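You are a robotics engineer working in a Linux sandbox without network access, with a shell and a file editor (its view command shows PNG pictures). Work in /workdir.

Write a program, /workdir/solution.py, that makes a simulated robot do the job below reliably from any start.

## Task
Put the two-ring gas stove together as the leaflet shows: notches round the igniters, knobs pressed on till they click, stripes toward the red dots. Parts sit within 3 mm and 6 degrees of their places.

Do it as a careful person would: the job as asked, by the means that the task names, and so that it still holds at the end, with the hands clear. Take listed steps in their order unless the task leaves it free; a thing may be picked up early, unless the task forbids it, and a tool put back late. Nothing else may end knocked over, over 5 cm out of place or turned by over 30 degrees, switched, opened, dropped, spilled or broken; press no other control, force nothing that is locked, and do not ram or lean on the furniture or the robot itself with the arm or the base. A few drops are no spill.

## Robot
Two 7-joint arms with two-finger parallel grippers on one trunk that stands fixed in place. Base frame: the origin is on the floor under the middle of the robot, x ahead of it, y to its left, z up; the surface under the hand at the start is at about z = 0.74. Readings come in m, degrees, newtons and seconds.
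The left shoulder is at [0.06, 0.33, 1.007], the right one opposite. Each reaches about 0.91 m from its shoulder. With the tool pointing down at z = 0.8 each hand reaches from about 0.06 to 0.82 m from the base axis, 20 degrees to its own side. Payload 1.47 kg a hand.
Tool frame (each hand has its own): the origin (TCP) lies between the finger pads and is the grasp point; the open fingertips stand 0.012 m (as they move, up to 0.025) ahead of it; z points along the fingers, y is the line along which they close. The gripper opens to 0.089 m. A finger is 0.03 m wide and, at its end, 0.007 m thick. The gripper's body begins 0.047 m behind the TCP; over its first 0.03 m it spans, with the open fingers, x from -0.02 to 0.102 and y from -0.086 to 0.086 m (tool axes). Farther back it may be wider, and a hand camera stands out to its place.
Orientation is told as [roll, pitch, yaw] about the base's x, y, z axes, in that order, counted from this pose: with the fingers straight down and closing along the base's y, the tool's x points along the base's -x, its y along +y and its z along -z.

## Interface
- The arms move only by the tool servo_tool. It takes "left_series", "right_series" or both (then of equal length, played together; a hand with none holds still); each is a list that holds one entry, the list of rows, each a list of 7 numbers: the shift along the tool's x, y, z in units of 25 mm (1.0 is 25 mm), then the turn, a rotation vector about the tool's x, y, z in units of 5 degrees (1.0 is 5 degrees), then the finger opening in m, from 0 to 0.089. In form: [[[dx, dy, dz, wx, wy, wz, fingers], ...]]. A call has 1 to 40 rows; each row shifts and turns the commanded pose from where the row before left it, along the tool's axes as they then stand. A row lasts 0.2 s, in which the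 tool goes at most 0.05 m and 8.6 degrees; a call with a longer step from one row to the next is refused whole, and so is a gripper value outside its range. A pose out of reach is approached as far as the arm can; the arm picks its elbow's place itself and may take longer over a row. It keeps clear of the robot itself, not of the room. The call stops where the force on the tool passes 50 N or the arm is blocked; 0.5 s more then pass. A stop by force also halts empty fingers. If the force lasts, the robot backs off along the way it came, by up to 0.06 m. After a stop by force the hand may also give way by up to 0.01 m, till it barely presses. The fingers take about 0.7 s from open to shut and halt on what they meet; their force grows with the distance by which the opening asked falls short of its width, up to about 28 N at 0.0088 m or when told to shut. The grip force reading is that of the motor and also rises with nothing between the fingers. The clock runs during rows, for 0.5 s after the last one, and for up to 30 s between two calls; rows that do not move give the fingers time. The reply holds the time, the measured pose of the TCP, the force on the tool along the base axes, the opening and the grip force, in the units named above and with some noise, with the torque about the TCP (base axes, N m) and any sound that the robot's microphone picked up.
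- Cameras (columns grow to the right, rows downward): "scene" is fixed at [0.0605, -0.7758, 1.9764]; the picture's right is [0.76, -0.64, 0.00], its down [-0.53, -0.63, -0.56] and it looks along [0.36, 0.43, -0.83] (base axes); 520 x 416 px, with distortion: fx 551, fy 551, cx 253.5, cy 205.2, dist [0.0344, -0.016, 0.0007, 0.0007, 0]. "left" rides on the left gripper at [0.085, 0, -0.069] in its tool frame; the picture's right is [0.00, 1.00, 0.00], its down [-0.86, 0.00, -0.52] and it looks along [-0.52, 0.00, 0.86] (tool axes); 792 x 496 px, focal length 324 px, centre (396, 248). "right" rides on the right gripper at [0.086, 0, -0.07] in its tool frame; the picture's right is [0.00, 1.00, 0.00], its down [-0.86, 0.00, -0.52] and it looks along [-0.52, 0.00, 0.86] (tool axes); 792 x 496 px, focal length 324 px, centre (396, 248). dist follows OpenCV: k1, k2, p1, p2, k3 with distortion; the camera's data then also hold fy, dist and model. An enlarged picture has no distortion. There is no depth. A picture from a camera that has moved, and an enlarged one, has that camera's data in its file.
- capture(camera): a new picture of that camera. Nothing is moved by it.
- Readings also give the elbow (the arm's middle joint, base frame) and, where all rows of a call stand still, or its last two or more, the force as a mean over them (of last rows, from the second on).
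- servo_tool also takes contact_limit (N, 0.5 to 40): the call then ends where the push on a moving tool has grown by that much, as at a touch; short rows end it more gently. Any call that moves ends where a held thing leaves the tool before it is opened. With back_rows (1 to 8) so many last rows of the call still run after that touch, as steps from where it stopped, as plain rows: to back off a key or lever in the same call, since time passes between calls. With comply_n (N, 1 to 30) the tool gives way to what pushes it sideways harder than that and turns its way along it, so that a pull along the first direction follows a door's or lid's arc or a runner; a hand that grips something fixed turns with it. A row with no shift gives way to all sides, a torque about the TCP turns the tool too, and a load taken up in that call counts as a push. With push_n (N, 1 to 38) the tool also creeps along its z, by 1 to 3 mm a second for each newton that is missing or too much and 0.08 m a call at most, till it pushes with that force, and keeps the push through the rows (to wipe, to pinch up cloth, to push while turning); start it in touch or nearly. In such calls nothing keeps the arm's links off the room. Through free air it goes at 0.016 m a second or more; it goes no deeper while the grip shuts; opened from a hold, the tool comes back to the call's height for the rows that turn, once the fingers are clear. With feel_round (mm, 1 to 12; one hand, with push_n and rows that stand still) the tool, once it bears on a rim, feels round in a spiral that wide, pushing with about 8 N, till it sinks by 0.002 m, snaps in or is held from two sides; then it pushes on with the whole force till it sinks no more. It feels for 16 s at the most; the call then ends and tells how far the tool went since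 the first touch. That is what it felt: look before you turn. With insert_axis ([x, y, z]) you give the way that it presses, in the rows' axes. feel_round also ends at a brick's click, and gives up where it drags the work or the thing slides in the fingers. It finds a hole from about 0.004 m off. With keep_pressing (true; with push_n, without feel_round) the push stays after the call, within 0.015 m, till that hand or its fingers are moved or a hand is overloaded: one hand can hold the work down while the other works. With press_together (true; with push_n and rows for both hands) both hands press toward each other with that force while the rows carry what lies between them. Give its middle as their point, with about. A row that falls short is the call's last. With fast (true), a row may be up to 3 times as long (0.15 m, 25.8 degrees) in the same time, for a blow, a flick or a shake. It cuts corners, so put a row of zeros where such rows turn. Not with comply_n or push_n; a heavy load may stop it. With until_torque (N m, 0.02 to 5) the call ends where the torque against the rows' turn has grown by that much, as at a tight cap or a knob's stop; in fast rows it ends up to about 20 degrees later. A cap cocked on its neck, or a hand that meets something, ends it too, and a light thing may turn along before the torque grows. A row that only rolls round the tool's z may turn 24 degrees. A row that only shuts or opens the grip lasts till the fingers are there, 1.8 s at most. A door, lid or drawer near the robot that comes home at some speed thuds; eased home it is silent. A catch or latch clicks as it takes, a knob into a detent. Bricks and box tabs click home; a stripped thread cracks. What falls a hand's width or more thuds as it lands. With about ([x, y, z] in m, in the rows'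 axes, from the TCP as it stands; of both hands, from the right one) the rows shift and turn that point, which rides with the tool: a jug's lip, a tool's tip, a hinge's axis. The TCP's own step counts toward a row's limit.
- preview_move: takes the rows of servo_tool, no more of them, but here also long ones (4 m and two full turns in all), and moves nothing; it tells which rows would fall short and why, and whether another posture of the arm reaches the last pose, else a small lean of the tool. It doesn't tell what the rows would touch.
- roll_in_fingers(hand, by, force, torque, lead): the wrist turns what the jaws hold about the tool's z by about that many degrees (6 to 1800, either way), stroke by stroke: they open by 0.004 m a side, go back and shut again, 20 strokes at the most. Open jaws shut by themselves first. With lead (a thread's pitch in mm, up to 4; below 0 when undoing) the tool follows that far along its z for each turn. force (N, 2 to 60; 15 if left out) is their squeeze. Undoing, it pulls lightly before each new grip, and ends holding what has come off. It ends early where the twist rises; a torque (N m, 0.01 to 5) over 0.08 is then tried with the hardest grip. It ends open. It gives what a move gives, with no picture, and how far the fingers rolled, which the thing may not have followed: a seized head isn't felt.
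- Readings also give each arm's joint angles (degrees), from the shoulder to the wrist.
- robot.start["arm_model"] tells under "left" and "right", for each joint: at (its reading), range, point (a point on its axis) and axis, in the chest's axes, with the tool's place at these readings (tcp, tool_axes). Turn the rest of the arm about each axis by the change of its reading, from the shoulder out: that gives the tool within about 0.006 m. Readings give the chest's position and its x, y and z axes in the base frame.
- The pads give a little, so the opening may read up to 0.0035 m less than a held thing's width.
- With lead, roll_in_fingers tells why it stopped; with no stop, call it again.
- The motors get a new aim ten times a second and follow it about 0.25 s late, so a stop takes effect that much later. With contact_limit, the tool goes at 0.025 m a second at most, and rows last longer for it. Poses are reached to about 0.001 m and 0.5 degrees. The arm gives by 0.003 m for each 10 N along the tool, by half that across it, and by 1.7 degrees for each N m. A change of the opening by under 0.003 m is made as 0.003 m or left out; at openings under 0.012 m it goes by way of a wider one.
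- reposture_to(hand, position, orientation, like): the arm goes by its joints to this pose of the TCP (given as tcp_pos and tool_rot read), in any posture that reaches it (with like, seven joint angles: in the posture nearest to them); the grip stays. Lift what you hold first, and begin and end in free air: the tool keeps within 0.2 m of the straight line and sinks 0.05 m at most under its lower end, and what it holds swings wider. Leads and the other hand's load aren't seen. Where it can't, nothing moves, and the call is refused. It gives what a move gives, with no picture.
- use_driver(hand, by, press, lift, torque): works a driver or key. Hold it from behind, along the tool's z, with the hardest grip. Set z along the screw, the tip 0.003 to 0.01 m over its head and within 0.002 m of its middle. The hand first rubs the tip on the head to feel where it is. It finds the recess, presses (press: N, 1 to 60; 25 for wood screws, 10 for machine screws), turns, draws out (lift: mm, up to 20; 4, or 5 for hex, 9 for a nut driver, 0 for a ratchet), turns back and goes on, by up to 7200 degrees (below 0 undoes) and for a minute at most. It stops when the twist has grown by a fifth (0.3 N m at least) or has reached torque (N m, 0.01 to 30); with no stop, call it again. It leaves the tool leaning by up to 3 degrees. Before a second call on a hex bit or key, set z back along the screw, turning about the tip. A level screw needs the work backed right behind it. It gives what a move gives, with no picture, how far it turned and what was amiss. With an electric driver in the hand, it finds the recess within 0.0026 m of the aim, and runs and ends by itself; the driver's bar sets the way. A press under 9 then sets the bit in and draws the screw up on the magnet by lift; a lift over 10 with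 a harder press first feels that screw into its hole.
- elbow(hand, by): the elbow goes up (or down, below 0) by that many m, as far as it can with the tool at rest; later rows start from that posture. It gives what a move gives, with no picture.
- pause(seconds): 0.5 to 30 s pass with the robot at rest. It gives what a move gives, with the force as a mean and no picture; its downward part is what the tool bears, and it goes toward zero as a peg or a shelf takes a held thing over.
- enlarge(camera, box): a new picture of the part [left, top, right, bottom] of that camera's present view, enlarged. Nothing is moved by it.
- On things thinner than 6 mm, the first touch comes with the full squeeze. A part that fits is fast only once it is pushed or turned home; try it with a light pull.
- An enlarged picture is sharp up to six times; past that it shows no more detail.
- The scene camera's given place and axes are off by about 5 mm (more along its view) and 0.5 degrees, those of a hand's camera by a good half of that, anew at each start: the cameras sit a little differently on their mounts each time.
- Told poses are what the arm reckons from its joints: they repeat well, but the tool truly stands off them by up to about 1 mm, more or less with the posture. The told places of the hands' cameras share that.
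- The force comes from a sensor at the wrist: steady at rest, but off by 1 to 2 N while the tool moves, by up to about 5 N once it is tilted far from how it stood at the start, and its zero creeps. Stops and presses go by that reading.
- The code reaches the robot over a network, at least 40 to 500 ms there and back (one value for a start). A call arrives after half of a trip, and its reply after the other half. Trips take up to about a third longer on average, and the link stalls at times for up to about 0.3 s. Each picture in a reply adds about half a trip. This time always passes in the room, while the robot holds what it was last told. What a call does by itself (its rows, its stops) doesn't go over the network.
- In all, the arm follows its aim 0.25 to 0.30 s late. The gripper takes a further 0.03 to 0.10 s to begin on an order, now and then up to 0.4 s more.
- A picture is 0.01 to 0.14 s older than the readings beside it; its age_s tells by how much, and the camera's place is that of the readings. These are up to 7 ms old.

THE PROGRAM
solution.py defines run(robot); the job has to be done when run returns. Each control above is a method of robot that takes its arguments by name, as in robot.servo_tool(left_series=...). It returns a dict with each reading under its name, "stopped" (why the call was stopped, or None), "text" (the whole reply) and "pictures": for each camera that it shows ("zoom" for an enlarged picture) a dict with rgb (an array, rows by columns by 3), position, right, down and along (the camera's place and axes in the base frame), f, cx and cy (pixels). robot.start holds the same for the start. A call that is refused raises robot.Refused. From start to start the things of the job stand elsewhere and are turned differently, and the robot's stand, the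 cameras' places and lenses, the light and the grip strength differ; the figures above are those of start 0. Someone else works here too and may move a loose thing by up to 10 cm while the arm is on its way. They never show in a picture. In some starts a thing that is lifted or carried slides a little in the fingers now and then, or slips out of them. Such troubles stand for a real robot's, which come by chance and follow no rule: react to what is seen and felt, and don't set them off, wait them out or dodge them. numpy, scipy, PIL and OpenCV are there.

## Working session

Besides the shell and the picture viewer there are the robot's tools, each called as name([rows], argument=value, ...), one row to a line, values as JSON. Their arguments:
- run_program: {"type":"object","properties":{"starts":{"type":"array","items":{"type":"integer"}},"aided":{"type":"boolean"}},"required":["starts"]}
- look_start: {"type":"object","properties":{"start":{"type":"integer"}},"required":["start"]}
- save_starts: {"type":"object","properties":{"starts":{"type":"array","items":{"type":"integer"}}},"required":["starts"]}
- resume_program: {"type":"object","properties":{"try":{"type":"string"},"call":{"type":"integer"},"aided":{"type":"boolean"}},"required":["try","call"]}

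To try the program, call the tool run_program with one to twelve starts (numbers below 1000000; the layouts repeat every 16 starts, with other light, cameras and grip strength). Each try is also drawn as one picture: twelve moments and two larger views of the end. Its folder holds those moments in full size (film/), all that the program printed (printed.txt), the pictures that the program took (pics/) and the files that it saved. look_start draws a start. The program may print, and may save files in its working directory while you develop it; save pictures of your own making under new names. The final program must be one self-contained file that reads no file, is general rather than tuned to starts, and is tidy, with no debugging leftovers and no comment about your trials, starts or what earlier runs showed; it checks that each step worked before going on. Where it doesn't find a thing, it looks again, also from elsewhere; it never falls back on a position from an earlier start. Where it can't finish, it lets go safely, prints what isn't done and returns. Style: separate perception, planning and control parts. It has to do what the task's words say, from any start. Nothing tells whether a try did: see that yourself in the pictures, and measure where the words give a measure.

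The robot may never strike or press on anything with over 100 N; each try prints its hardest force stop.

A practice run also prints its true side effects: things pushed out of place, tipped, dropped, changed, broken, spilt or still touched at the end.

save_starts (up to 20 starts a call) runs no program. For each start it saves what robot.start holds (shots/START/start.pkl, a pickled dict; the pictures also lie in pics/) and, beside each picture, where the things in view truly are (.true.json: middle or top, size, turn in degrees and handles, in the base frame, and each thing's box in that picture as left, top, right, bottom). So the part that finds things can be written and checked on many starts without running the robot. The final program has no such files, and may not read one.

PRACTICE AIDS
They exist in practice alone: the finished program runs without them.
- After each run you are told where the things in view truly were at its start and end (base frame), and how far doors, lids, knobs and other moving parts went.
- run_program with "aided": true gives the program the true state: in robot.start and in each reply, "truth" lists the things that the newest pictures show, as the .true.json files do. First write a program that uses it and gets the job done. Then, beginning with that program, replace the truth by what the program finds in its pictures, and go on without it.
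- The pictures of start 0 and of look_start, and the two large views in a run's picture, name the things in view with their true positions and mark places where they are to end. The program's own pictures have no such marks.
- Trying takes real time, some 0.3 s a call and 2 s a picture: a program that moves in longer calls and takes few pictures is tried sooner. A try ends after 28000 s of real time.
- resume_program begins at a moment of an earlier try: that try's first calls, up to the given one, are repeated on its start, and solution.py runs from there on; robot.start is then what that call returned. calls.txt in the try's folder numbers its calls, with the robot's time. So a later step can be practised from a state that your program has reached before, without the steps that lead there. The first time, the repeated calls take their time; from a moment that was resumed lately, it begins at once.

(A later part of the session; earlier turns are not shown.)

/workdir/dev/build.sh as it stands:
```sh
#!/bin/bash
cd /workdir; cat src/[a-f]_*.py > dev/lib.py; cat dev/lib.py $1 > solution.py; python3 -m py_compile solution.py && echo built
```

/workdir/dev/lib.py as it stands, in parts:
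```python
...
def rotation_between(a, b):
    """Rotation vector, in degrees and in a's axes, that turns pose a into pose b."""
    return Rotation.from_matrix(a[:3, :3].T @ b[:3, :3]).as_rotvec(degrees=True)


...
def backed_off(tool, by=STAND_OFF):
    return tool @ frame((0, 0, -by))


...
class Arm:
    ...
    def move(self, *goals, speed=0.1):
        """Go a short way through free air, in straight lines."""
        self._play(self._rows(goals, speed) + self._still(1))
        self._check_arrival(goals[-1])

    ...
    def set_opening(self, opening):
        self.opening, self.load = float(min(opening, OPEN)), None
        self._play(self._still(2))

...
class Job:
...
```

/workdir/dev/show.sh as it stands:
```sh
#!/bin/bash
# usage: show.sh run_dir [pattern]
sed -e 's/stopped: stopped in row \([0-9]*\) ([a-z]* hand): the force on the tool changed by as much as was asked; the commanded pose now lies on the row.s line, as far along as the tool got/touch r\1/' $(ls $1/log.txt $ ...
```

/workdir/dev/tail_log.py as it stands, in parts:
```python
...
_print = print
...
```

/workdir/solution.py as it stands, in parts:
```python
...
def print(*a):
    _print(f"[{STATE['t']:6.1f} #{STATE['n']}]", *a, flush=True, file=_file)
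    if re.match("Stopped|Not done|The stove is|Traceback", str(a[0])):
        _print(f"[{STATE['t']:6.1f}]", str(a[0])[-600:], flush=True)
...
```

run_program(starts=[100,101,102,103,104,105,106,107,108,109,110,111])

```text
start 100: the program ran to its end; ended at 724 s after 435 calls; force stops 0; side effects: none; picture: runs/041_start100/film.png
truly, at the start (base frame, m): two-ring gas stove middle [0.495, -0.03, 0.778], turned -180.0 degrees; drip dish middle [0.395, 0.469, 0.755], turned 50.0 degrees; large burner head middle [0.487, 0.308, 0.757], turned -88.0 degrees; large flame ring middle [0.563, 0.271, 0.754], turned -95.0 degrees; large burner lid middle [0.55, 0.166, 0.744], turned 56.0 degrees; round pan support middle [0.614, 0.498, 0.769], turned 143.0 degrees; drip dish middle [0.407, -0.428, 0.755], turned 83.0 degrees; small burner head middle [0.494, -0.277, 0.757], turned 66.0 degrees; small flame ring middle [0.558, -0.251, 0.754], turned -86.0 degrees; small burner lid middle [0.62, -0.308, 0.753], turned -21.0 degrees; round pan support middle [0.615, -0.465, 0.77], turned -84.0 degrees; stove knob middle [0.358, -0.256, 0.762], turned 63.0 degrees; grey drying board middle [0.517, -0.332, 0.744], turned -86.0 degrees
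truly, at the end (base frame, m): two-ring gas stove middle [0.495, -0.03, 0.778], turned -180.0 degrees; drip dish middle [0.402, -0.049, 0.802], turned -25.0 degrees; large burner head middle [0.589, -0.049, 0.808], turned 180.0 degrees; large burner lid middle [0.589, -0.049, 0.823], turned 116.0 degrees; round pan support middle [0.588, -0.049, 0.819], turned 0.0 degrees; drip dish middle [0.588, -0.048, 0.802], turned 115.0 degrees; small burner head middle [0.403, -0.049, 0.808], turned 180.0 degrees; small flame ring middle [0.403, -0.048, 0.817], turned -41.0 degrees; small burner lid middle [0.404, -0.048, 0.823], turned 2.0 degrees; round pan support middle [0.403, -0.049, 0.819], turned 0.0 degrees; stove knob middle [0.402, 0.073, 0.812], turned -180.0 degrees; stove knob middle [0.588, 0.073, 0.812], turned -180.0 degrees; grey drying board middle [0.517, -0.332, 0.744], turned -86.0 degrees; grey drying board middle [0.522, 0.352, 0.744], turned -95.0 degrees
[ 723.7] The stove is together.

start 101: the program ran to its end; ended at 727 s after 422 calls; force stops 0; side effects: none; picture: runs/041_start101/film.png
truly, at the start (base frame, m): two-ring gas stove middle [0.626, 0.1, 0.778], turned -90.0 degrees; drip dish middle [0.441, 0.503, 0.755], turned 117.0 degrees; large burner head middle [0.557, 0.355, 0.757], turned -123.0 degrees; large flame ring middle [0.638, 0.358, 0.754], turned -88.0 degrees; large burner lid middle [0.809, 0.432, 0.744], turned -90.0 degrees; round pan support middle [0.655, 0.578, 0.77], turned -39.0 degrees; drip dish middle [0.521, -0.35, 0.755], turned 179.0 degrees; small burner head middle [0.549, -0.193, 0.757], turned -107.0 degrees; small flame ring middle [0.635, -0.176, 0.754], turned 96.0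 degrees; small burner lid middle [0.422, -0.216, 0.751], turned 91.0 degrees; round pan support middle [0.708, -0.342, 0.771], turned -34.0 degrees; stove knob middle [0.707, 0.33, 0.762], turned -111.0 degrees; stove knob middle [0.431, -0.144, 0.762], turned 180.0 degrees; grey drying board middle [0.594, -0.231, 0.744], turned -90.0 degrees
truly, at the end (base frame, m): two-ring gas stove middle [0.626, 0.1, 0.778], turned -90.0 degrees; drip dish middle [0.645, 0.193, 0.802], turned 87.0 degrees; large burner head middle [0.646, 0.193, 0.808], turned -90.0 degrees; large flame ring middle [0.646, 0.193, 0.817], turned -148.0 degrees; large burner lid middle [0.647, 0.193, 0.823], turned -105.0 degrees; round pan support middle [0.645, 0.193, 0.819], turned -180.0 degrees; drip dish middle [0.645, 0.008, 0.802], turned -136.0 degrees; small burner head middle [0.646, 0.007, 0.808], turned -89.0 degrees; small burner lid middle [0.647, 0.008, 0.823], turned -103.0 degrees; round pan support middle [0.645, 0.008, 0.819], turned 0.0 degrees; stove knob middle [0.523, 0.193, 0.812], turned -90.0 degrees; stove knob middle [0.523, 0.007, 0.812], turned -90.0 degrees; grey drying board middle [0.588, 0.434, 0.744], turned -88.0 degrees; grey drying board middle [0.594, -0.231, 0.744], turned -90.0 degrees
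[ 726.8] The stove is together.

start 102: the program ran to its end; ended at 720 s after 427 calls; force stops 0; side effects: none; picture: runs/041_start102/film.png
truly, at the start (base frame, m): two-ring gas stove middle [0.676, 0.1, 0.778], turned -90.0 degrees; drip dish middle [0.572, 0.485, 0.755], turned -90.0 degrees; large burner head middle [0.632, 0.354, 0.757], turned -125.0 degrees; large flame ring middle [0.713, 0.353, 0.754], turned -90.0 degrees; large burner lid middle [0.456, 0.207, 0.744], turned -142.0 degrees; round pan support middle [0.729, 0.518, 0.772], turned 3.0 degrees; drip dish middle [0.589, -0.351, 0.755], turned -42.0 degrees; small burner head middle [0.637, -0.199, 0.757], turned -169.0 degrees; small flame ring middle [0.716, -0.159, 0.754], turned -90.0 degrees; small burner lid middle [0.794, -0.158, 0.753], turned -90.0 degrees; round pan support middle [0.82, -0.328, 0.77], turned 77.0 degrees; stove knob middle [0.487, 0.381, 0.758], turned 37.0 degrees; stove knob middle [0.476, -0.035, 0.753], turned 43.0 degrees; grey drying board middle [0.669, -0.237, 0.744], turned -90.0 degrees; grey drying board middle [0.667, 0.432, 0.744], turned -90.0 degrees
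truly, at the end (base frame, m): two-ring gas stove middle [0.676, 0.1, 0.778], turned -90.0 degrees; drip dish middle [0.696, 0.193, 0.802], turned -121.0 degrees; large burner head middle [0.695, 0.193, 0.808], turned -90.0 degrees; large burner lid middle [0.696, 0.194, 0.823], turned -127.0 degrees; round pan support middle [0.695, 0.194, 0.819], turned -90.0 degrees; drip dish middle [0.695, 0.007, 0.802], turned 32.0 degrees; small burner head middle [0.696, 0.008, 0.808], turned -89.0 degrees; small burner lid middle [0.697, 0.008, 0.823], turned -104.0 degrees; round pan support middle [0.696, 0.008, 0.819], turned 90.0 degrees; stove knob middle [0.573, 0.193, 0.812], turned -90.0 degrees; stove knob middle [0.573, 0.007, 0.812], turned -90.0 degrees
[ 719.9] The stove is together.

start 103: the program ran to its end; ended at 727 s after 417 calls; force stops 0; side effects: none; picture: runs/041_start103/film.png
truly, at the start (base frame, m): two-ring gas stove middle [0.673, -0.047, 0.778], turned -89.0 degrees; drip dish middle [0.573, 0.362, 0.755], turned -97.0 degrees; large burner head middle [0.607, 0.224, 0.757], turned -128.0 degrees; large flame ring middle [0.689, 0.22, 0.754], turned -93.0 degrees; large burner lid middle [0.767, 0.216, 0.753], turned -93.0 degrees; round pan support middle [0.738, 0.365, 0.772], turned 74.0 degrees; drip dish middle [0.526, -0.515, 0.754], turned -93.0 degrees; small burner head middle [0.646, -0.343, 0.757], turned -159.0 degrees; small flame ring middle [0.707, -0.306, 0.754], turned -91.0 degrees; small burner lid middle [0.484, -0.185, 0.744], turned 177.0 degrees; round pan support middle [0.833, -0.423, 0.771], turned -27.0 degrees; stove knob middle [0.468, 0.322, 0.758], turned 34.0 degrees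; stove knob middle [0.479, 0.042, 0.753], turned -32.0 degrees; grey drying board middle [0.646, 0.3, 0.744], turned -93.0 degrees; grey drying board middle [0.659, -0.383, 0.744], turned -91.0 degrees
truly, at the end (base frame, m): two-ring gas stove middle [0.673, -0.047, 0.778], turned -89.0 degrees; drip dish middle [0.69, 0.046, 0.802], turned -110.0 degrees; large burner head middle [0.69, 0.047, 0.808], turned -89.0 degrees; large burner lid middle [0.691, 0.046, 0.823], turned -77.0 degrees; round pan support middle [0.69, 0.047, 0.819], turned 2.0 degrees; drip dish middle [0.694, -0.139, 0.802], turned -48.0 degrees; small burner head middle [0.693, -0.139, 0.808], turned -88.0 degrees; small burner lid middle [0.694, -0.138, 0.823], turned 164.0 degrees; round pan support middle [0.695, -0.139, 0.819], turned 1.0 degrees; stove knob middle [0.567, 0.044, 0.812], turned -89.0 degrees; stove knob middle [0.571, -0.142, 0.812], turned -89.0 degrees
[ 727.1] The stove is together.

start 104: the program ran to its end; ended at 793 s after 477 calls; force stops 0; side effects: none; picture: runs/041_start104/film.png
truly, at the start (base frame, m): two-ring gas stove middle [0.668, 0.1, 0.778], turned -91.0 degrees; drip dish middle [0.557, 0.58, 0.753], turned -33.0 degrees; large burner head middle [0.605, 0.427, 0.757], turned 120.0 degrees; large flame ring middle [0.707, 0.402, 0.754], turned -76.0 degrees; large burner lid middle [0.781, 0.357, 0.753], turned -90.0 degrees; round pan support middle [0.824, 0.535, 0.769], turned 156.0 degrees; drip dish middle [0.573, -0.345, 0.755], turned -144.0 degrees; small burner head middle [0.632, -0.158, 0.757], turned -56.0 degrees; small flame ring middle [0.707, -0.212, 0.754], turned 82.0 degrees; small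 burner lid middle [0.555, -0.173, 0.753], turned 135.0 degrees; round pan support middle [0.823, -0.217, 0.772], turned 16.0 degrees; stove knob middle [0.512, 0.39, 0.762], turned -88.0 degrees; stove knob middle [0.487, -0.188, 0.758], turned -98.0 degrees; grey drying board middle [0.665, -0.236, 0.744], turned -91.0 degrees; grey drying board middle [0.657, 0.436, 0.744], turned -90.0 degrees
truly, at the end (base frame, m): two-ring gas stove middle [0.668, 0.1, 0.778], turned -91.0 degrees; drip dish middle [0.688, 0.192, 0.802], turned -80.0 degrees; large burner head middle [0.688, 0.192, 0.808], turned -92.0 degrees; large burner lid middle [0.689, 0.192, 0.823], turned -91.0 degrees; round pan support middle [0.688, 0.193, 0.819], turned 89.0 degrees; drip dish middle [0.685, 0.007, 0.802], turned -146.0 degrees; small burner head middle [0.686, 0.007, 0.808], turned -91.0 degrees; small burner lid middle [0.687, 0.006, 0.823], turned 123.0 degrees; round pan support middle [0.685, 0.008, 0.819], turned 90.0 degrees; stove knob middle [0.565, 0.195, 0.812], turned -91.0 degrees; stove knob middle [0.563, 0.009, 0.812], turned -90.0 degrees
[ 793.3] The stove is together.

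start 105: the program ran to its end; ended at 678 s after 384 calls; force stops 0; side effects: none; picture: runs/041_start105/film.png
truly, at the start (base frame, m): two-ring gas stove middle [0.527, 0.0, 0.778], turned -90.0 degrees; drip dish middle [0.394, 0.487, 0.754], turned 165.0 degrees; large burner head middle [0.476, 0.271, 0.757], turned -126.0 degrees; large flame ring middle [0.558, 0.27, 0.754], turned -91.0 degrees; large burner lid middle [0.339, 0.165, 0.744], turned -15.0 degrees; round pan support middle [0.625, 0.452, 0.771], turned 93.0 degrees; drip dish middle [0.406, -0.429, 0.755], turned 139.0 degrees; small burner head middle [0.46, -0.263, 0.757], turned -59.0 degrees; small flame ring middle [0.548, -0.245, 0.754], turned 102.0 degrees; small burner lid middle [0.315, -0.174, 0.744], turned 157.0 degrees; round pan support middle [0.664, -0.407, 0.771], turned 177.0 degrees; stove knob middle [0.346, 0.008, 0.753], turned 90.0 degrees; stove knob middle [0.339, -0.285, 0.762], turned 85.0 degrees; grey drying board middle [0.49, -0.343, 0.744], turned -94.0 degrees; stove leaflet middle [0.794, -0.04, 0.873], turned -90.0 degrees; grey drying board middle [0.512, 0.349, 0.744], turned -91.0 degrees
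truly, at the end (base frame, m): two-ring gas stove middle [0.527, 0.0, 0.778], turned -90.0 degrees; drip dish middle [0.545, 0.093, 0.802], turned 121.0 degrees; large burner head middle [0.546, 0.093, 0.808], turned -89.0 degrees; large flame ring middle [0.546, 0.093, 0.817], turned -166.0 degrees; large burner lid middle [0.546, 0.093, 0.823], turned 15.0 degrees; round pan support middle [0.545, 0.093, 0.819], turned 0.0 degrees; drip dish middle [0.546, -0.092, 0.802], turned 169.0 degrees; small burner head middle [0.545, -0.092, 0.808], turned -90.0 degrees; small burner lid middle [0.546, -0.092, 0.823], turned -173.0 degrees; round pan support middle [0.546, -0.092, 0.819], turned -180.0 degrees; stove knob middle [0.423, 0.093, 0.812], turned -90.0 degrees; stove knob middle [0.423, -0.093, 0.812], turned -90.0 degrees; grey drying board middle [0.49, -0.343, 0.744], turned -94.0 degrees; grey drying board middle [0.512, 0.349, 0.744], turned -91.0 degrees
[ 677.9] The stove is together.

start 106: the program ran to its end; ended at 820 s after 488 calls; force stops 0; side effects: none; picture: runs/041_start106/film.png
truly, at the start (base frame, m): two-ring gas stove middle [0.526, 0.05, 0.778], turned -90.0 degrees; drip dish middle [0.372, 0.474, 0.755], turned -178.0 degrees; large burner head middle [0.471, 0.307, 0.757], turned -125.0 degrees; large flame ring middle [0.557, 0.32, 0.754], turned 13.0 degrees; large burner lid middle [0.707, 0.434, 0.744], turned 74.0 degrees; round pan support middle [0.568, 0.526, 0.77], turned -29.0 degrees; drip dish middle [0.443, -0.386, 0.755], turned -80.0 degrees; small burner head middle [0.492, -0.219, 0.757], turned -55.0 degrees; small flame ring middle [0.566, -0.255, 0.754], turned -104.0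 degrees; small burner lid middle [0.652, -0.219, 0.753], turned -90.0 degrees; round pan support middle [0.622, -0.386, 0.772], turned 12.0 degrees; stove knob middle [0.337, 0.089, 0.753], turned 138.0 degrees; stove knob middle [0.393, -0.261, 0.762], turned -90.0 degrees; grey drying board middle [0.527, -0.297, 0.744], turned -90.0 degrees; grey drying board middle [0.506, 0.385, 0.744], turned -90.0 degrees; stove leaflet middle [0.842, 0.092, 0.873], turned -81.0 degrees
truly, at the end (base frame, m): two-ring gas stove middle [0.526, 0.05, 0.778], turned -90.0 degrees; drip dish middle [0.545, 0.143, 0.802], turned 139.0 degrees; large burner head middle [0.545, 0.143, 0.808], turned -91.0 degrees; large flame ring middle [0.546, 0.142, 0.817], turned -3.0 degrees; large burner lid middle [0.546, 0.143, 0.823], turned 70.0 degrees; round pan support middle [0.545, 0.143, 0.819], turned -180.0 degrees; drip dish middle [0.546, -0.043, 0.802], turned -35.0 degrees; small burner head middle [0.546, -0.043, 0.808], turned -90.0 degrees; small burner lid middle [0.547, -0.042, 0.823], turned -106.0 degrees; round pan support middle [0.546, -0.043, 0.819], turned 90.0 degrees; stove knob middle [0.423, 0.143, 0.812], turned -90.0 degrees; stove knob middle [0.423, -0.043, 0.812], turned -90.0 degrees; grey drying board middle [0.506, 0.385, 0.744], turned -90.0 degrees; grey drying board middle [0.527, -0.297, 0.744], turned -90.0 degrees
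[ 819.5] The stove is together.

start 107: the program ran to its end; ended at 590 s after 393 calls; force stops 0; side effects: none; picture: runs/041_start107/film.png
truly, at the start (base frame, m): two-ring gas stove middle [0.577, -0.05, 0.778], turned -90.0 degrees; drip dish middle [0.439, 0.377, 0.755], turned -1.0 degrees; large burner head middle [0.511, 0.218, 0.757], turned 68.0 degrees; large flame ring middle [0.603, 0.207, 0.754], turned -90.0 degrees; large burner lid middle [0.681, 0.207, 0.753], turned -90.0 degrees; round pan support middle [0.683, 0.351, 0.772], turned -157.0 degrees; drip dish middle [0.472, -0.536, 0.752], turned -174.0 degrees; small burner head middle [0.521, -0.307, 0.757], turned -55.0 degrees; small flame ring middle [0.603, -0.307, 0.754], turned -90.0 degrees; small burner lid middle [0.705, -0.314, 0.753], turned 86.0 degrees; round pan support middle [0.66, -0.484, 0.772], turned -56.0 degrees; stove knob middle [0.392, -0.068, 0.753], turned 145.0 degrees; stove knob middle [0.415, -0.396, 0.762], turned -114.0 degrees; grey drying board middle [0.556, -0.385, 0.744], turned -90.0 degrees; grey drying board middle [0.556, 0.285, 0.744], turned -90.0 degrees
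truly, at the end (base frame, m): two-ring gas stove middle [0.577, -0.05, 0.778], turned -90.0 degrees; drip dish middle [0.595, 0.042, 0.802], turned -31.0 degrees; large burner head middle [0.596, 0.043, 0.808], turned -90.0 degrees; large burner lid middle [0.597, 0.042, 0.823], turned -75.0 degrees; round pan support middle [0.596, 0.042, 0.819], turned 180.0 degrees; drip dish middle [0.596, -0.144, 0.802], turned -129.0 degrees; small burner head middle [0.596, -0.143, 0.808], turned -90.0 degrees; small burner lid middle [0.597, -0.143, 0.823], turned 86.0 degrees; round pan support middle [0.596, -0.143, 0.819], turned 0.0 degrees; stove knob middle [0.473, 0.043, 0.812], turned -90.0 degrees; stove knob middle [0.473, -0.143, 0.812], turned -90.0 degrees; grey drying board middle [0.556, -0.385, 0.744], turned -90.0 degrees; grey drying board middle [0.556, 0.285, 0.744], turned -90.0 degrees
[ 589.5] The stove is together.

start 108: the program ran to its end; ended at 792 s after 492 calls; force stops 0; side effects: none; picture: runs/041_start108/film.png
truly, at the start (base frame, m): two-ring gas stove middle [0.626, 0.05, 0.778], turned -90.0 degrees; drip dish middle [0.481, 0.49, 0.755], turned 11.0 degrees; large burner head middle [0.555, 0.316, 0.757], turned -125.0 degrees; large flame ring middle [0.637, 0.316, 0.754], turned -90.0 degrees; large burner lid middle [0.725, 0.317, 0.753], turned -156.0 degrees; round pan support middle [0.672, 0.517, 0.772], turned 64.0 degrees; drip dish middle [0.484, -0.397, 0.755], turned 76.0 degrees; small burner head middle [0.559, -0.225, 0.757], turned -18.0 degrees; small flame ring middle [0.648, -0.189, 0.754], turned -34.0 degrees; small burner lid middle [0.836, -0.301, 0.744], turned -50.0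 degrees; round pan support middle [0.664, -0.368, 0.772], turned -77.0 degrees; stove knob middle [0.416, 0.309, 0.759], turned 126.0 degrees; stove knob middle [0.449, -0.219, 0.762], turned -24.0 degrees; grey drying board middle [0.614, -0.286, 0.744], turned -89.0 degrees; grey drying board middle [0.59, 0.394, 0.744], turned -90.0 degrees
truly, at the end (base frame, m): two-ring gas stove middle [0.627, 0.05, 0.778], turned -90.0 degrees; drip dish middle [0.645, 0.142, 0.802], turned -35.0 degrees; large burner head middle [0.646, 0.143, 0.808], turned -90.0 degrees; large flame ring middle [0.646, 0.143, 0.817], turned -10.0 degrees; large burner lid middle [0.646, 0.143, 0.823], turned -172.0 degrees; round pan support middle [0.645, 0.142, 0.819], turned 0.0 degrees; drip dish middle [0.645, -0.043, 0.802], turned 104.0 degrees; small burner head middle [0.646, -0.042, 0.808], turned -91.0 degrees; small flame ring middle [0.646, -0.042, 0.817], turned -78.0 degrees; small burner lid middle [0.647, -0.042, 0.823], turned -50.0 degrees; round pan support middle [0.644, -0.043, 0.819], turned 0.0 degrees; stove knob middle [0.523, 0.143, 0.812], turned -90.0 degrees; stove knob middle [0.523, -0.043, 0.812], turned -90.0 degrees; grey drying board middle [0.59, 0.394, 0.744], turned -90.0 degrees; grey drying board middle [0.614, -0.286, 0.744], turned -89.0 degrees
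[ 791.5] The stove is together.

start 109: the program ran to its end; ended at 897 s after 468 calls; force stops 0; side effects: none; picture: runs/041_start109/film.png
truly, at the start (base frame, m): two-ring gas stove middle [0.626, 0.0, 0.778], turned -90.0 degrees; drip dish middle [0.513, 0.448, 0.755], turned 20.0 degrees; large burner head middle [0.552, 0.275, 0.757], turned -127.0 degrees; large flame ring middle [0.632, 0.301, 0.754], turned 96.0 degrees; large burner lid middle [0.853, 0.364, 0.744], turned 109.0 degrees; round pan support middle [0.712, 0.485, 0.769], turned 158.0 degrees; drip dish middle [0.517, -0.456, 0.755], turned 32.0 degrees; small burner head middle [0.6, -0.27, 0.757], turned 106.0 degrees; small flame ring middle [0.664, -0.274, 0.754], turned -92.0 degrees; small burner lid middle [0.742, -0.277, 0.753], turned -92.0 degrees; round pan support middle [0.78, -0.445, 0.769], turned -74.0 degrees; stove knob middle [0.444, 0.148, 0.753], turned -159.0 degrees; stove knob middle [0.638, -0.426, 0.762], turned -71.0 degrees; grey drying board middle [0.613, -0.349, 0.744], turned -92.0 degrees; grey drying board middle [0.59, 0.352, 0.744], turned -92.0 degrees
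truly, at the end (base frame, m): two-ring gas stove middle [0.627, 0.0, 0.778], turned -90.0 degrees; drip dish middle [0.646, 0.092, 0.802], turned -26.0 degrees; large burner head middle [0.644, 0.093, 0.808], turned -90.0 degrees; large burner lid middle [0.645, 0.093, 0.823], turned 139.0 degrees; round pan support middle [0.646, 0.092, 0.819], turned 90.0 degrees; drip dish middle [0.645, -0.093, 0.802], turned 64.0 degrees; small burner head middle [0.646, -0.093, 0.808], turned -90.0 degrees; small burner lid middle [0.646, -0.092, 0.823], turned -77.0 degrees; round pan support middle [0.645, -0.093, 0.819], turned 0.0 degrees; stove knob middle [0.523, 0.093, 0.812], turned -90.0 degrees; stove knob middle [0.523, -0.093, 0.812], turned -90.0 degrees; grey drying board middle [0.59, 0.352, 0.744], turned -92.0 degrees; grey drying board middle [0.613, -0.349, 0.744], turned -92.0 degrees
[ 896.9] The stove is together.

start 110: the program ran to its end; ended at 690 s after 408 calls; force stops 0; side effects: none; picture: runs/041_start110/film.png
truly, at the start (base frame, m): two-ring gas stove middle [0.576, 0.05, 0.778], turned -90.0 degrees; drip dish middle [0.488, 0.481, 0.755], turned 9.0 degrees; large burner head middle [0.529, 0.313, 0.757], turned -124.0 degrees; large flame ring middle [0.611, 0.315, 0.754], turned -89.0 degrees; large burner lid middle [0.689, 0.316, 0.753], turned -89.0 degrees; round pan support middle [0.672, 0.507, 0.771], turned -66.0 degrees; drip dish middle [0.42, -0.413, 0.754], turned -90.0 degrees; small burner head middle [0.521, -0.207, 0.757], turned -55.0 degrees; small flame ring middle [0.6, -0.179, 0.754], turned 66.0 degrees; small burner lid middle [0.681, -0.207, 0.753], turned -90.0 degrees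; round pan support middle [0.7, -0.361, 0.771], turned 136.0 degrees; stove knob middle [0.401, 0.365, 0.762], turned 174.0 degrees; stove knob middle [0.55, -0.465, 0.753], turned 48.0 degrees; grey drying board middle [0.556, -0.285, 0.744], turned -90.0 degrees
truly, at the end (base frame, m): two-ring gas stove middle [0.576, 0.05, 0.778], turned -90.0 degrees; drip dish middle [0.595, 0.142, 0.802], turned -37.0 degrees; large burner head middle [0.595, 0.143, 0.808], turned -90.0 degrees; large burner lid middle [0.597, 0.143, 0.823], turned -119.0 degrees; round pan support middle [0.595, 0.142, 0.819], turned 180.0 degrees; drip dish middle [0.595, -0.042, 0.802], turned -43.0 degrees; small burner head middle [0.596, -0.043, 0.808], turned -89.0 degrees; small burner lid middle [0.596, -0.042, 0.823], turned -105.0 degrees; round pan support middle [0.594, -0.042, 0.819], turned -180.0 degrees; stove knob middle [0.473, 0.143, 0.812], turned -90.0 degrees; stove knob middle [0.473, -0.043, 0.812], turned -91.0 degrees; grey drying board middle [0.563, 0.392, 0.744], turned -89.0 degrees; grey drying board middle [0.556, -0.285, 0.744], turned -90.0 degrees
[ 690.0] The stove is together.

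start 111: the program ran to its end; ended at 669 s after 429 calls; force stops 0; side effects: none; picture: runs/041_start111/film.png
truly, at the start (base frame, m): two-ring gas stove middle [0.676, 0.1, 0.778], turned -90.0 degrees; drip dish middle [0.557, 0.493, 0.755], turned -93.0 degrees; large burner head middle [0.61, 0.36, 0.757], turned -128.0 degrees; large flame ring middle [0.692, 0.356, 0.754], turned -93.0 degrees; large burner lid middle [0.686, 0.575, 0.75], turned 61.0 degrees; round pan support middle [0.821, 0.499, 0.77], turned -161.0 degrees; drip dish middle [0.501, -0.332, 0.755], turned 43.0 degrees; small burner head middle [0.619, -0.169, 0.757], turned -56.0 degrees; small flame ring middle [0.708, -0.194, 0.754], turned 48.0 degrees; small burner lid middle [0.801, -0.185, 0.753], turned 173.0 degrees; round pan support middle [0.753, -0.386, 0.77], turned 5.0 degrees; stove knob middle [0.468, 0.476, 0.753], turned -66.0 degrees; stove knob middle [0.495, -0.152, 0.762], turned -111.0 degrees; grey drying board middle [0.653, -0.248, 0.744], turned -91.0 degrees; grey drying board middle [0.649, 0.436, 0.744], turned -93.0 degrees
truly, at the end (base frame, m): two-ring gas stove middle [0.676, 0.1, 0.778], turned -90.0 degrees; drip dish middle [0.694, 0.194, 0.802], turned -124.0 degrees; large burner head middle [0.695, 0.193, 0.808], turned -90.0 degrees; large burner lid middle [0.696, 0.193, 0.823], turned -44.0 degrees; round pan support middle [0.695, 0.194, 0.819], turned -180.0 degrees; drip dish middle [0.695, 0.008, 0.802], turned 43.0 degrees; small burner head middle [0.696, 0.007, 0.808], turned -90.0 degrees; small burner lid middle [0.697, 0.008, 0.823], turned 173.0 degrees; round pan support middle [0.694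, 0.008, 0.819], turned 90.0 degrees; stove knob middle [0.573, 0.193, 0.812], turned -89.0 degrees; stove knob middle [0.573, 0.007, 0.812], turned -90.0 degrees
[ 668.8] The stove is together.
```

```bash
cd /workdir; W=150; for d in runs/041_start*; do echo "--- $d"; W=150 dev/show.sh $d "Trouble|stopped [0-9-]|leant|hardest|Stopped|Not done|step (set|turn)|heard: [^s]|Traceback|Error|NOT|couldn't|look_for . views \(0.09|look_for 8" ; done; for d in runs/041_start*; do grep -c "heard: snap" $d/log.txt; done | xargs
```

```text
--- runs/041_start100
[ 422.6 #257] Trouble with the small burner lid: the fingers closed to 0.0 mm instead of 44.6.
[ 472.1 #279]    look_for 3 views (0.09,) ['w0.70 q1.09 (0.5375 -0.3361 0.7498 yaw 72.1 tilt 0.5) ']
--- runs/041_start101
[ 337.2 #201] Trouble with the small flame ring: the fingers closed to 0.0 mm instead of 36.0.
[ 384.4 #223]    look_for 3 views (0.09,) ['w1.74 q1.23 (0.6838 -0.1584 0.7492 yaw 0.0 tilt 0.1) ']
--- runs/041_start102
[ 607.4 #360]    look_for 3 views (0.09,) ['w1.85 q1.38 (0.4910 0.3814 0.7457 yaw 125.5 tilt 18.7) ']
--- runs/041_start103
[ 608.2 #348]    look_for 3 views (0.09,) ['w2.02 q1.46 (0.4717 0.3221 0.7461 yaw 123.2 tilt 19.6) ']
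--- runs/041_start104
[ 211.8 #127] Trouble with the large burner head: it slipped out of the fingers.
[ 256.7 #149]    look_for 3 views (0.09,) ['w2.13 q1.39 (0.6284 0.3678 0.7482 yaw 60.3 tilt 0.5) ']
[ 357.6 #212] Trouble with the large flame ring: the fingers closed to 0.0 mm instead of 47.1.
[ 395.2 #233]    look_for 3 views (0.09,) ['w1.80 q1.26 (0.7194 0.3515 0.7484 yaw 72.0 tilt 0.3) ']
[ 727.3 #435]    look_for 3 views (0.09,) ['w1.92 q1.41 (0.4919 -0.1882 0.7457 yaw -8.5 tilt 19.9) ']
--- runs/041_start105
--- runs/041_start106
[ 206.8 #127] Trouble with the large burner head: it slipped out of the fingers.
[ 244.6 #148]    look_for 3 views (0.09,) ['w2.20 q1.43 (0.4712 0.3076 0.7488 yaw 138.0 tilt 0.3) ']
[ 426.2 #262]    ~ left reposture_to  | stopped (left hand): the held thing left the tool | heard: thud F [-1.3, 0.6, -0.2]
[ 426.2 #262] Trouble with the large burner lid: it slipped out of the fingers.
[ 465.5 #283]    look_for 3 views (0.09,) ['w0.71 q1.11 (0.4735 0.3041 0.7494 yaw -72.0 tilt 0.2) ']
[ 541.2 #318] Trouble with the small burner lid: it slipped out of the fingers.
[ 589.7 #340]    look_for 3 views (0.09,) ['w0.74 q1.12 (0.6493 -0.2342 0.7496 yaw 0.0 tilt 0.8) ']
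--- runs/041_start107
--- runs/041_start108
[ 130.4 #77] Trouble with the drip dish of the large burner: it slipped out of the fingers.
[ 134.2 #79] Trouble with the drip dish of the large burner: the left hand didn't get where it was sent (out of reach).
[ 167.8 #99]    look_for 3 views (0.09,) ['w1.83 q1.12 (0.5337 0.3999 0.7476 yaw -72.0 tilt 0.3) ']
[ 284.5 #183] Trouble with the small burner head: the fingers closed to 0.0 mm instead of 46.8.
[ 336.1 #206]    look_for 3 views (0.09,) ['w2.18 q1.39 (0.6522 -0.2605 0.7493 yaw -104.5 tilt 0.4) ']
[ 674.9 #415]    look_for 3 views (0.09,) ['w2.03 q1.44 (0.4207 0.3100 0.7463 yaw -141.6 tilt 24.8) ']
--- runs/041_start109
[ 199.2 #101] Trouble with the drip dish of the small burner: it slipped out of the fingers.
[ 247.2 #123]    look_for 3 views (0.09,) ['w1.72 q1.10 (0.5293 -0.4371 0.7488 yaw -72.0 tilt 0.2) ']
[ 407.4 #210] Trouble with the large flame ring: it slipped out of the fingers.
[ 459.9 #234]    look_for 3 views (0.09,) ['w1.67 q1.20 (0.5781 0.1203 0.8031 yaw 144.7 tilt 18.9) ']
--- runs/041_start110
--- runs/041_start111
[ 205.4 #126] Trouble with the large burner head: the fingers met something on the way in.
[ 246.3 #147]    look_for 3 views (0.09,) ['w2.05 q1.36 (0.6322 0.4197 0.7488 yaw 139.6 tilt 0.3) ']
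2 2 2 2 2 2 2 2 2 2 2 2
```

```bash
cd /workdir && W=260 dev/show.sh runs/041_start108 | sed -n '/== drip dish of the large burner (try 1)/,/== drip dish of the small/p' | head -24; sed -n 72,84p runs/041_start108/calls.txt; grep -h -B1 "didn't get where" runs/0[234]*/log.txt | cut -c1-200 | head -30
```

```text
[  80.8 #64] == drip dish of the large burner (try 1)
[ 115.2 #68]      remeasure: q 1.26 (0.4809 0.4906 0.7481 yaw 0.0 tilt 0.3) moved [ 0.63 -0.11  0.78] [-1.36 -0.76 -0.  ] 
[ 115.2 #68]      remeasure: q 1.26 (0.4809 0.4906 0.7481 yaw 0.0 tilt 0.2) moved [-0.   -0.01 -0.  ] [ 0.08  0.06 -0.  ] 
[ 115.2 #68]    grip: left step install cost 0.0 tilt 0 spin 182 open 0.020
[ 120.3 #72]      remeasure: q 1.18 (0.4807 0.4906 0.7481 yaw 0.0 tilt 0.2) moved [-0.18  0.03 -0.02] [ 0.12  0.12 -0.  ] 
[ 120.3 #72]      remeasure: q 1.19 (0.4805 0.4906 0.7480 yaw 0.0 tilt 0.1) moved [-0.2   0.03 -0.07] [-0.14  0.01  0.  ] 
[ 126.8 #75]    grasp: left width 0.0053
[ 130.4 #77]    ~ left reposture_to  | stopped (left hand): the held thing left the tool |  F [-1.0, -8.9, 0.2]
[ 130.4 #77] Trouble with the drip dish of the large burner: it slipped out of the fingers.
[ 130.4 #77] == drip dish of the large burner (try 2)
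[ 134.2 #79] Trouble with the drip dish of the large burner: the left hand didn't get where it was sent (out of reach).
[ 134.2 #79] == drip dish of the large burner (try 3)
[ 150.6 #90]    look_for 3 views (0.18,) ['w1.19 q0.96 (0.5337 0.3995 0.7478 yaw -72.0 tilt 0.3) ']
[ 167.8 #99]    look_for 3 views (0.09,) ['w1.83 q1.12 (0.5337 0.3999 0.7476 yaw -72.0 tilt 0.3) ']
[ 167.8 #99]    grip: left step install cost 0.0 tilt 0 spin 183 open 0.020
[ 174.2 #103]      remeasure: q 1.12 (0.5337 0.3999 0.7475 yaw -72.0 tilt 0.3) moved [-0.04  0.04 -0.45] [-0.26  0.11 -0.  ] 
[ 174.2 #103]      remeasure: q 1.16 (0.5338 0.4000 0.7475 yaw -72.0 tilt 0.2) moved [-0.1   0.13 -0.03] [ 0.02 -0.09  0.  ] 
[ 180.6 #106]    grasp: left width 0.0055
[ 185.0 #110]      measure_load: q 1.15 (0.5693 0.1652 0.8174 yaw -105.1 tilt 3.6) moved [-1.49 -0.4  -3.68] [-0.29  3.63  0.  ] 
[ 185.0 #111]      guide: match 0.82 (0.6451 0.1436 0.7956 yaw 0.0 tilt 0.0) moved [ 0.75  0.09 -0.25]
[ 190.7 #114]    lower: left over -1.2 mm
[ 194.8 #118]      confirms: q 1.21 (0.6456 0.1428 0.7947 yaw -105.0 tilt 0.2) moved [ 0.7   0.63 -0.87] [-0.04  0.17 -0.  ] 
[ 194.8 #118] The drip dish of the large burner is in place.
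[ 194.8 #118] == drip dish of the small burner (try 1)
72 120.3 s enlarge
73 123.9 s servo_tool
74 125.3 s servo_tool
75 126.8 s servo_tool
76 128.8 s servo_tool
77 130.4 s reposture_to
78 132.4 s servo_tool
79 134.2 s servo_tool
80 135.8 s reposture_to
81 137.4 s servo_tool
82 138.5 s pause
83 138.6 s capture
84 141.2 s reposture_to
[1174.6 #639] == large burner lid (try 4)
[1178.5 #641] Trouble with the large burner lid: the left hand didn't get where it was sent (out of reach).
--
[ 338.2 #169]    FEEL the right tool went since the first touch: [0.0011, -0.0013, -0.0044] | tool x [ 0.62 -0.78]
[ 342.1 #171] Trouble with the large burner head: the right hand didn't get where it was sent (out of reach).
--
[ 706.8 #31] == small burner lid (try 2)
[ 715.1 #33] The part couldn't be set aside: the right hand didn't get where it was sent (out of reach).
--
[ 717.6 #33]        got (0.4295 -0.0065 0.8451 yaw -157.9 tilt 41.3) [41.6, 16.2, 20.4, 142.0, 69.0, -32.1, -37.8] in 7.0
[ 717.6 #33] The part couldn't be set aside: the right hand didn't get where it was sent (out of reach).
--
[1439.9 #765]    ~ left servo_tool {'contact_limit': 34} | None | heard: snap F [-12.5, 6.4, 25.5]
[1443.9 #767] Trouble with the knob of the large burner: the left hand didn't get where it was sent (out of reach).
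--
[ 130.4 #77] == drip dish of the large burner (try 2)
[ 134.2 #79] Trouble with the drip dish of the large burner: the left hand didn't get where it was sent (out of reach).
```

```bash
cd /workdir && python3 dev/mkresume.py 041_start108 77; cat > /tmp/t_stale.py <<'EOF'

def run(robot):
    job = Job(robot); np.set_printoptions(precision=1, suppress=True, linewidth=200)
    arm = job.arms[0]
    def show(tag): _print(tag, arm.pose[:3, 3] * 1e3, rotation_between(p0, arm.pose), arm.joints, round(arm.width, 4))
    p0 = arm.pose; _print(robot.start["text"][:400]); show("stop")
    arm.set_opening(0.02); show("opened")
    goal = backed_off(arm.pose)
    try:
        arm.move(backed_off(arm.pose, 0.015), goal, speed=0.08)
    except Setback as e:
        _print(e)
    show("moved"); _print("miss", (arm.pose - goal)[:3, 3] * 1e3)
EOF
dev/build.sh "dev/tail_log.py /tmp/resume.py /tmp/t_stale.py"
```

```text
scene at 77 [0, 1, 2, 3, 4, 5, 6, 7, 8, 9, 10, 11]
built
```

resume_program(try="041_start108", call=77)

```text
start 108: the program ran to its end; ended at 134 s after 2 calls; force stops 0; side effects: none; picture: runs/042_start108/film.png
truly, at the start (base frame, m): two-ring gas stove middle [0.626, 0.05, 0.778], turned -90.0 degrees; drip dish middle [0.481, 0.49, 0.755], turned 11.0 degrees; large burner head middle [0.555, 0.316, 0.757], turned -125.0 degrees; large flame ring middle [0.637, 0.316, 0.754], turned -90.0 degrees; large burner lid middle [0.725, 0.317, 0.753], turned -156.0 degrees; round pan support middle [0.672, 0.517, 0.772], turned 64.0 degrees; drip dish middle [0.484, -0.397, 0.755], turned 76.0 degrees; small burner head middle [0.559, -0.225, 0.757], turned -18.0 degrees; small flame ring middle [0.648, -0.189, 0.754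], turned -34.0 degrees; small burner lid middle [0.836, -0.301, 0.744], turned -50.0 degrees; round pan support middle [0.664, -0.368, 0.772], turned -77.0 degrees; stove knob middle [0.416, 0.309, 0.759], turned 126.0 degrees; stove knob middle [0.449, -0.219, 0.762], turned -24.0 degrees; grey drying board middle [0.614, -0.286, 0.744], turned -89.0 degrees; grey drying board middle [0.59, 0.394, 0.744], turned -90.0 degrees
truly, at the end (base frame, m): two-ring gas stove middle [0.626, 0.05, 0.778], turned -90.0 degrees; drip dish middle [0.534, 0.4, 0.755], turned -2.0 degrees; large burner head middle [0.555, 0.316, 0.757], turned -125.0 degrees; large flame ring middle [0.637, 0.316, 0.754], turned -90.0 degrees; large burner lid middle [0.725, 0.317, 0.753], turned -156.0 degrees; round pan support middle [0.672, 0.517, 0.772], turned 64.0 degrees; drip dish middle [0.484, -0.397, 0.755], turned 76.0 degrees; small burner head middle [0.559, -0.225, 0.757], turned -18.0 degrees; small flame ring middle [0.648, -0.189, 0.754], turned -34.0 degrees; small burner lid middle [0.836, -0.301, 0.744], turned -50.0 degrees; round pan support middle [0.664, -0.368, 0.772], turned -77.0 degrees; stove knob middle [0.416, 0.309, 0.759], turned 126.0 degrees; stove knob middle [0.449, -0.219, 0.762], turned -24.0 degrees; grey drying board middle [0.59, 0.394, 0.744], turned -90.0 degrees; grey drying board middle [0.614, -0.286, 0.744], turned -89.0 degrees
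time: 130.4
left_tcp_pos: [0.5662, 0.3268, 0.8508]
left_tool_rot: [0.5, -0.5, 179.1]
left_ft_force: [-1.0, -8.9, 0.2]
left_moment: [0.79, -0.18, 0.0]
left_grip_width: 0.0
left_grasp_force: 18.7
left_joint angles: [-1.4, 15.5, 1.3, 117.7, 0.4, 47.3, -1.3]
left_elbow: [0.189, 0.3321, 1.2751]
right_tcp_pos: [0.33, -0.3634, 1.0577]
right_tool_rot: [-0.1, 14.7, 179.9]
right_ft_force: [1.0, -1.7, -1.0]

stop [566.2 326.8 850.8] [0. 0. 0.] [ -1.4  15.5   1.3 117.7   0.4  47.3  -1.3] 0.0
opened [565.9 330.9 851.1] [ 0.4 -0.1 -0.2] [ -1.2  15.5   1.1 117.5  -0.2  47.6  -0.7] 0.02
the left hand didn't get where it was sent (out of reach)
moved [565.8 345.7 921.7] [ 0.4  0.2 -1.7] [ -2.1   9.6   0.3 112.9   0.   57.8  -1.1] 0.02
miss [-0.8 14.7  0.6]
```

```bash
cd /workdir && dev/build.sh && python3 - <<'EOF'
import ast,re,collections
s=open('solution.py').read(); t=ast.parse(s)
names=collections.Counter(re.findall(r'[A-Za-z_]\w*',re.sub(r'""".*?"""|#.*','',s,flags=re.S&0|0)))
defs=set()
for n in ast.walk(t):
    if isinstance(n,(ast.FunctionDef,ast.ClassDef)): defs.add(n.name)
    elif isinstance(n,ast.Name) and isinstance(n.ctx,ast.Store): defs.add(n.id)
    elif isinstance(n,ast.Attribute) and isinstance(n.ctx,ast.Store): defs.add(n.attr)
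    elif isinstance(n,ast.alias): defs.add((n.asname or n.name).split('.')[0])
loads={n.id for n in ast.walk(t) if isinstance(n,ast.Name) and isinstance(n.ctx,ast.Load)}|{n.attr for n in ast.walk(t) if isinstance(n,ast.Attribute) and isinstance(n.ctx,ast.Load)}
print('never read:',sorted(defs-loads))
for f in ast.walk(t):
    if isinstance(f,ast.FunctionDef):
        used={n.id for n in ast.walk(f) if isinstance(n,ast.Name) and isinstance(n.ctx,ast.Load)}
        st={n.id for n in ast.walk(f) if isinstance(n,ast.Name) and isinstance(n.ctx,ast.Store)}
        un=[a.arg for a in f.args.args if a.arg not in used and a.arg!='self']+[x for x in st-used if x!='_']
        if un: print(f.name,un)
print(len(s.splitlines()),'lines; long:',[i for i,l in enumerate(s.splitlines(),1) if len(l)>120])
print(re.findall(r'(?i).*\b(?:truth|trial|debug|start \d|open\(|pickle|todo)\b.*',s))
EOF
grep -n "^class ArmBuild" -A72 solution.py; grep -n "print(" solution.py
```

```text
built
never read: ['_', '__call__', '__init__', '__str__', 'run']
red_dots ['middle']
1969 lines; long: []
[]
988:class ArmBuild:
989-    """An arm's kinematics. Its plain posture has the elbow up (the third joint at zero) and the wrist well bent,
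990-    or else the forearm unrolled (the fifth joint at zero) and the elbow nearly up."""
991-
992-    LEAST_RESERVE = 5 * MM
993-
994-    def __init__(self, start, side):
995-        model = start["arm_model"][side]
996-        chest = frame(start["chest position"], np.array(start["chest axes"]).T)
997-        self.points, self.axes = carried(chest, model["point"]), np.array(model["axis"]) @ chest[:3, :3].T
998-        self.axes /= np.linalg.norm(self.axes, axis=1, keepdims=True)
999-        self.tool = chest @ frame(model["tcp"], Rotation.from_matrix(np.array(model["tool_axes"]).T).as_matrix())
1000-        self.readings, self.ranges = np.array(model["at"]), np.array(model["range"])
1001-        self.outward = 1 if side == "left" else -1
1002-        self.shoulder = self.points[1]
1003-        self.stretch = math.dist(self.points[3], self.shoulder) + math.dist(self.points[5], self.points[3])
1004-        wrist = carried(inverse(self.tool), self.points[5])
1005-        self.hand_length, self.wrist_offset = -wrist[2], math.hypot(*wrist[:2])
1006-
1007-    def _to_wrist(self, pose):
1008-        return pose[:3, 3] - self.hand_length * pose[:3, 2] - self.shoulder
1009-
1010-    def reserve(self, pose):
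1011-        """How much farther the arm could stretch at this tool pose."""
1012-        wrist = self._to_wrist(pose)
1013-        along = wrist @ pose[:3, 2]
1014-        across = math.sqrt(max(wrist @ wrist - along ** 2, 0)) - self.wrist_offset
1015-        return self.stretch - math.hypot(along, across)
1016-
1017-    def spin(self, pose):
1018-        """The tool's yaw against the arm's direction: 180 with the camera on the far side, where the
1019-        last joint is mid-range; 0 and 360 lie beyond that joint's ends."""
1020-        return (yaw_of(pose @ FINGERS_DOWN) - bearing(self._to_wrist(pose))) % 360
1021-
1022-    def bearing_of(self, point):
1023-        return bearing(np.asarray(point) - self.shoulder)
1024-
1025-    def forward(self, joints):
1026-        """The tool's pose, and each joint's point and axis, at these joint angles."""
1027-        turns = Rotation.from_rotvec(self.axes * (joints - self.readings)[:, None], degrees=True).as_matrix()
1028-        motion, points, axes = np.eye(4), [], []
1029-        for point, axis, rotation in zip(self.points, self.axes, turns):
1030-            points.append(carried(motion, point))
1031-            axes.append(motion[:3, :3] @ axis)
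1032-            motion = motion @ frame(point - rotation @ point, rotation)
1033-        return motion @ self.tool, np.array(points), np.array(axes)
1034-
1035-    def _solve(self, pose, held):
1036-        """Joint angles well within their ranges for a tool pose, with one joint held at zero; else None."""
1037-        first = bearing(self._to_wrist(pose)) * np.sign(self.axes[0, 2])
1038-        last = (180 - self.spin(pose)) * np.sign(self.axes[6] @ self.tool[:3, 2])
1039-        joints, free = np.array([first, 10, 0, 100, 0, 60, last], float), np.arange(7) != held
1040-        for _ in range(30):
1041-            tool, points, axes = self.forward(joints)
1042-            miss = np.r_[pose[:3, 3] - tool[:3, 3], Rotation.from_matrix(pose[:3, :3] @ tool[:3, :3].T).as_rotvec()]
1043-            if np.abs(miss).max() < 1e-4:
1044-                joints[6] = wrapped(joints[6])
1045-                room = np.minimum(joints - self.ranges[:, 0], self.ranges[:, 1] - joints)
1046-                return joints if room.min() > 8 else None
1047-            jacobian = np.c_[np.cross(axes, tool[:3, 3] - points), axes][free].T
1048-            step = np.degrees(np.linalg.solve(jacobian.T @ jacobian + 1e-6 * np.eye(6), jacobian.T @ miss))
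1049-            joints[free] += step * min(1, 25 / np.abs(step).max())
1050-        return None
1051-
1052-    def joints_for(self, pose):
1053-        """The joint angles of the plain posture for a tool pose; None where it has none."""
1054-        if self.reserve(pose) < self.LEAST_RESERVE:
1055-            return None
1056-        joints = self._solve(pose, held=2)
1057-        if joints is not None and abs(joints[4]) < 130 and joints[5] > max(12, abs(joints[4]) / 4):
1058-            return joints
1059-        joints = self._solve(pose, held=4)
1060-        return joints if joints is not None and abs(joints[2]) < 20 and joints[5] > -25 else None
1871:            print(f"The {part} stopped {arm.height_over(place) / MM:.1f} mm above its place.")
1889:        print(f"The {part} is in place.")
1908:                    print(f"The part couldn't be set aside: {trouble}.")
1940:                print(f"Trouble in looking round: {trouble}.")
1957:                print(f"Trouble with the {part}: {trouble}.")
1967:            print(f"Stopped: {trouble}.")
1969:    print(f"Not done: {left}." if left else "The stove is together.")
```

```bash
cd /workdir && grep -n "connectedComponentsWithStats" -A6 src/c_perception.py && cat dev/build.sh && wc -l solution.py
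```

```text
163:    _, _, boxes, middles = cv2.connectedComponentsWithStats(red.astype(np.uint8))
164-    dots = []
165-    for (x, y, width, height, area), middle in zip(boxes[1:], middles[1:]):
166-        patch = redness[max(y - 3, 0):y + height + 3, max(x - 3, 0):x + width + 3]
167-        if 8 < area < 900 and area > 0.5 * width * height and patch.shape == (height + 6, width + 6):
168-            ground = np.median(np.r_[patch[0], patch[-1], patch[:, 0], patch[:, -1]])
169-            cover = np.clip(((patch - ground) / (np.percentile(patch, 95) - ground + 1e-6) - 0.2) / 0.6, 0, 1)
--
242:        _, patches, sizes, _ = cv2.connectedComponentsWithStats((self.wood > 0.8).astype(np.uint8))
243-        top = patches == 1 + sizes[1:, cv2.CC_STAT_AREA].argmax()
244-        rows, columns = (np.flatnonzero(top.sum(axis) * self.CELL > 0.2) for axis in (1, 0))
245-        self.front, self.sides = self.xs[rows[0]], self.ys[columns[[0, -1]]]
246-
247-    def _best_match(self, pattern, yaws, taken):
248-        """Level pose at which a pattern of wood (+) and not wood (-) fits best, off the bodies taken."""
#!/bin/bash
cd /workdir; cat src/[a-f]_*.py > dev/lib.py; cat dev/lib.py $1 > solution.py; python3 -m py_compile solution.py && echo built
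1969 solution.py
```

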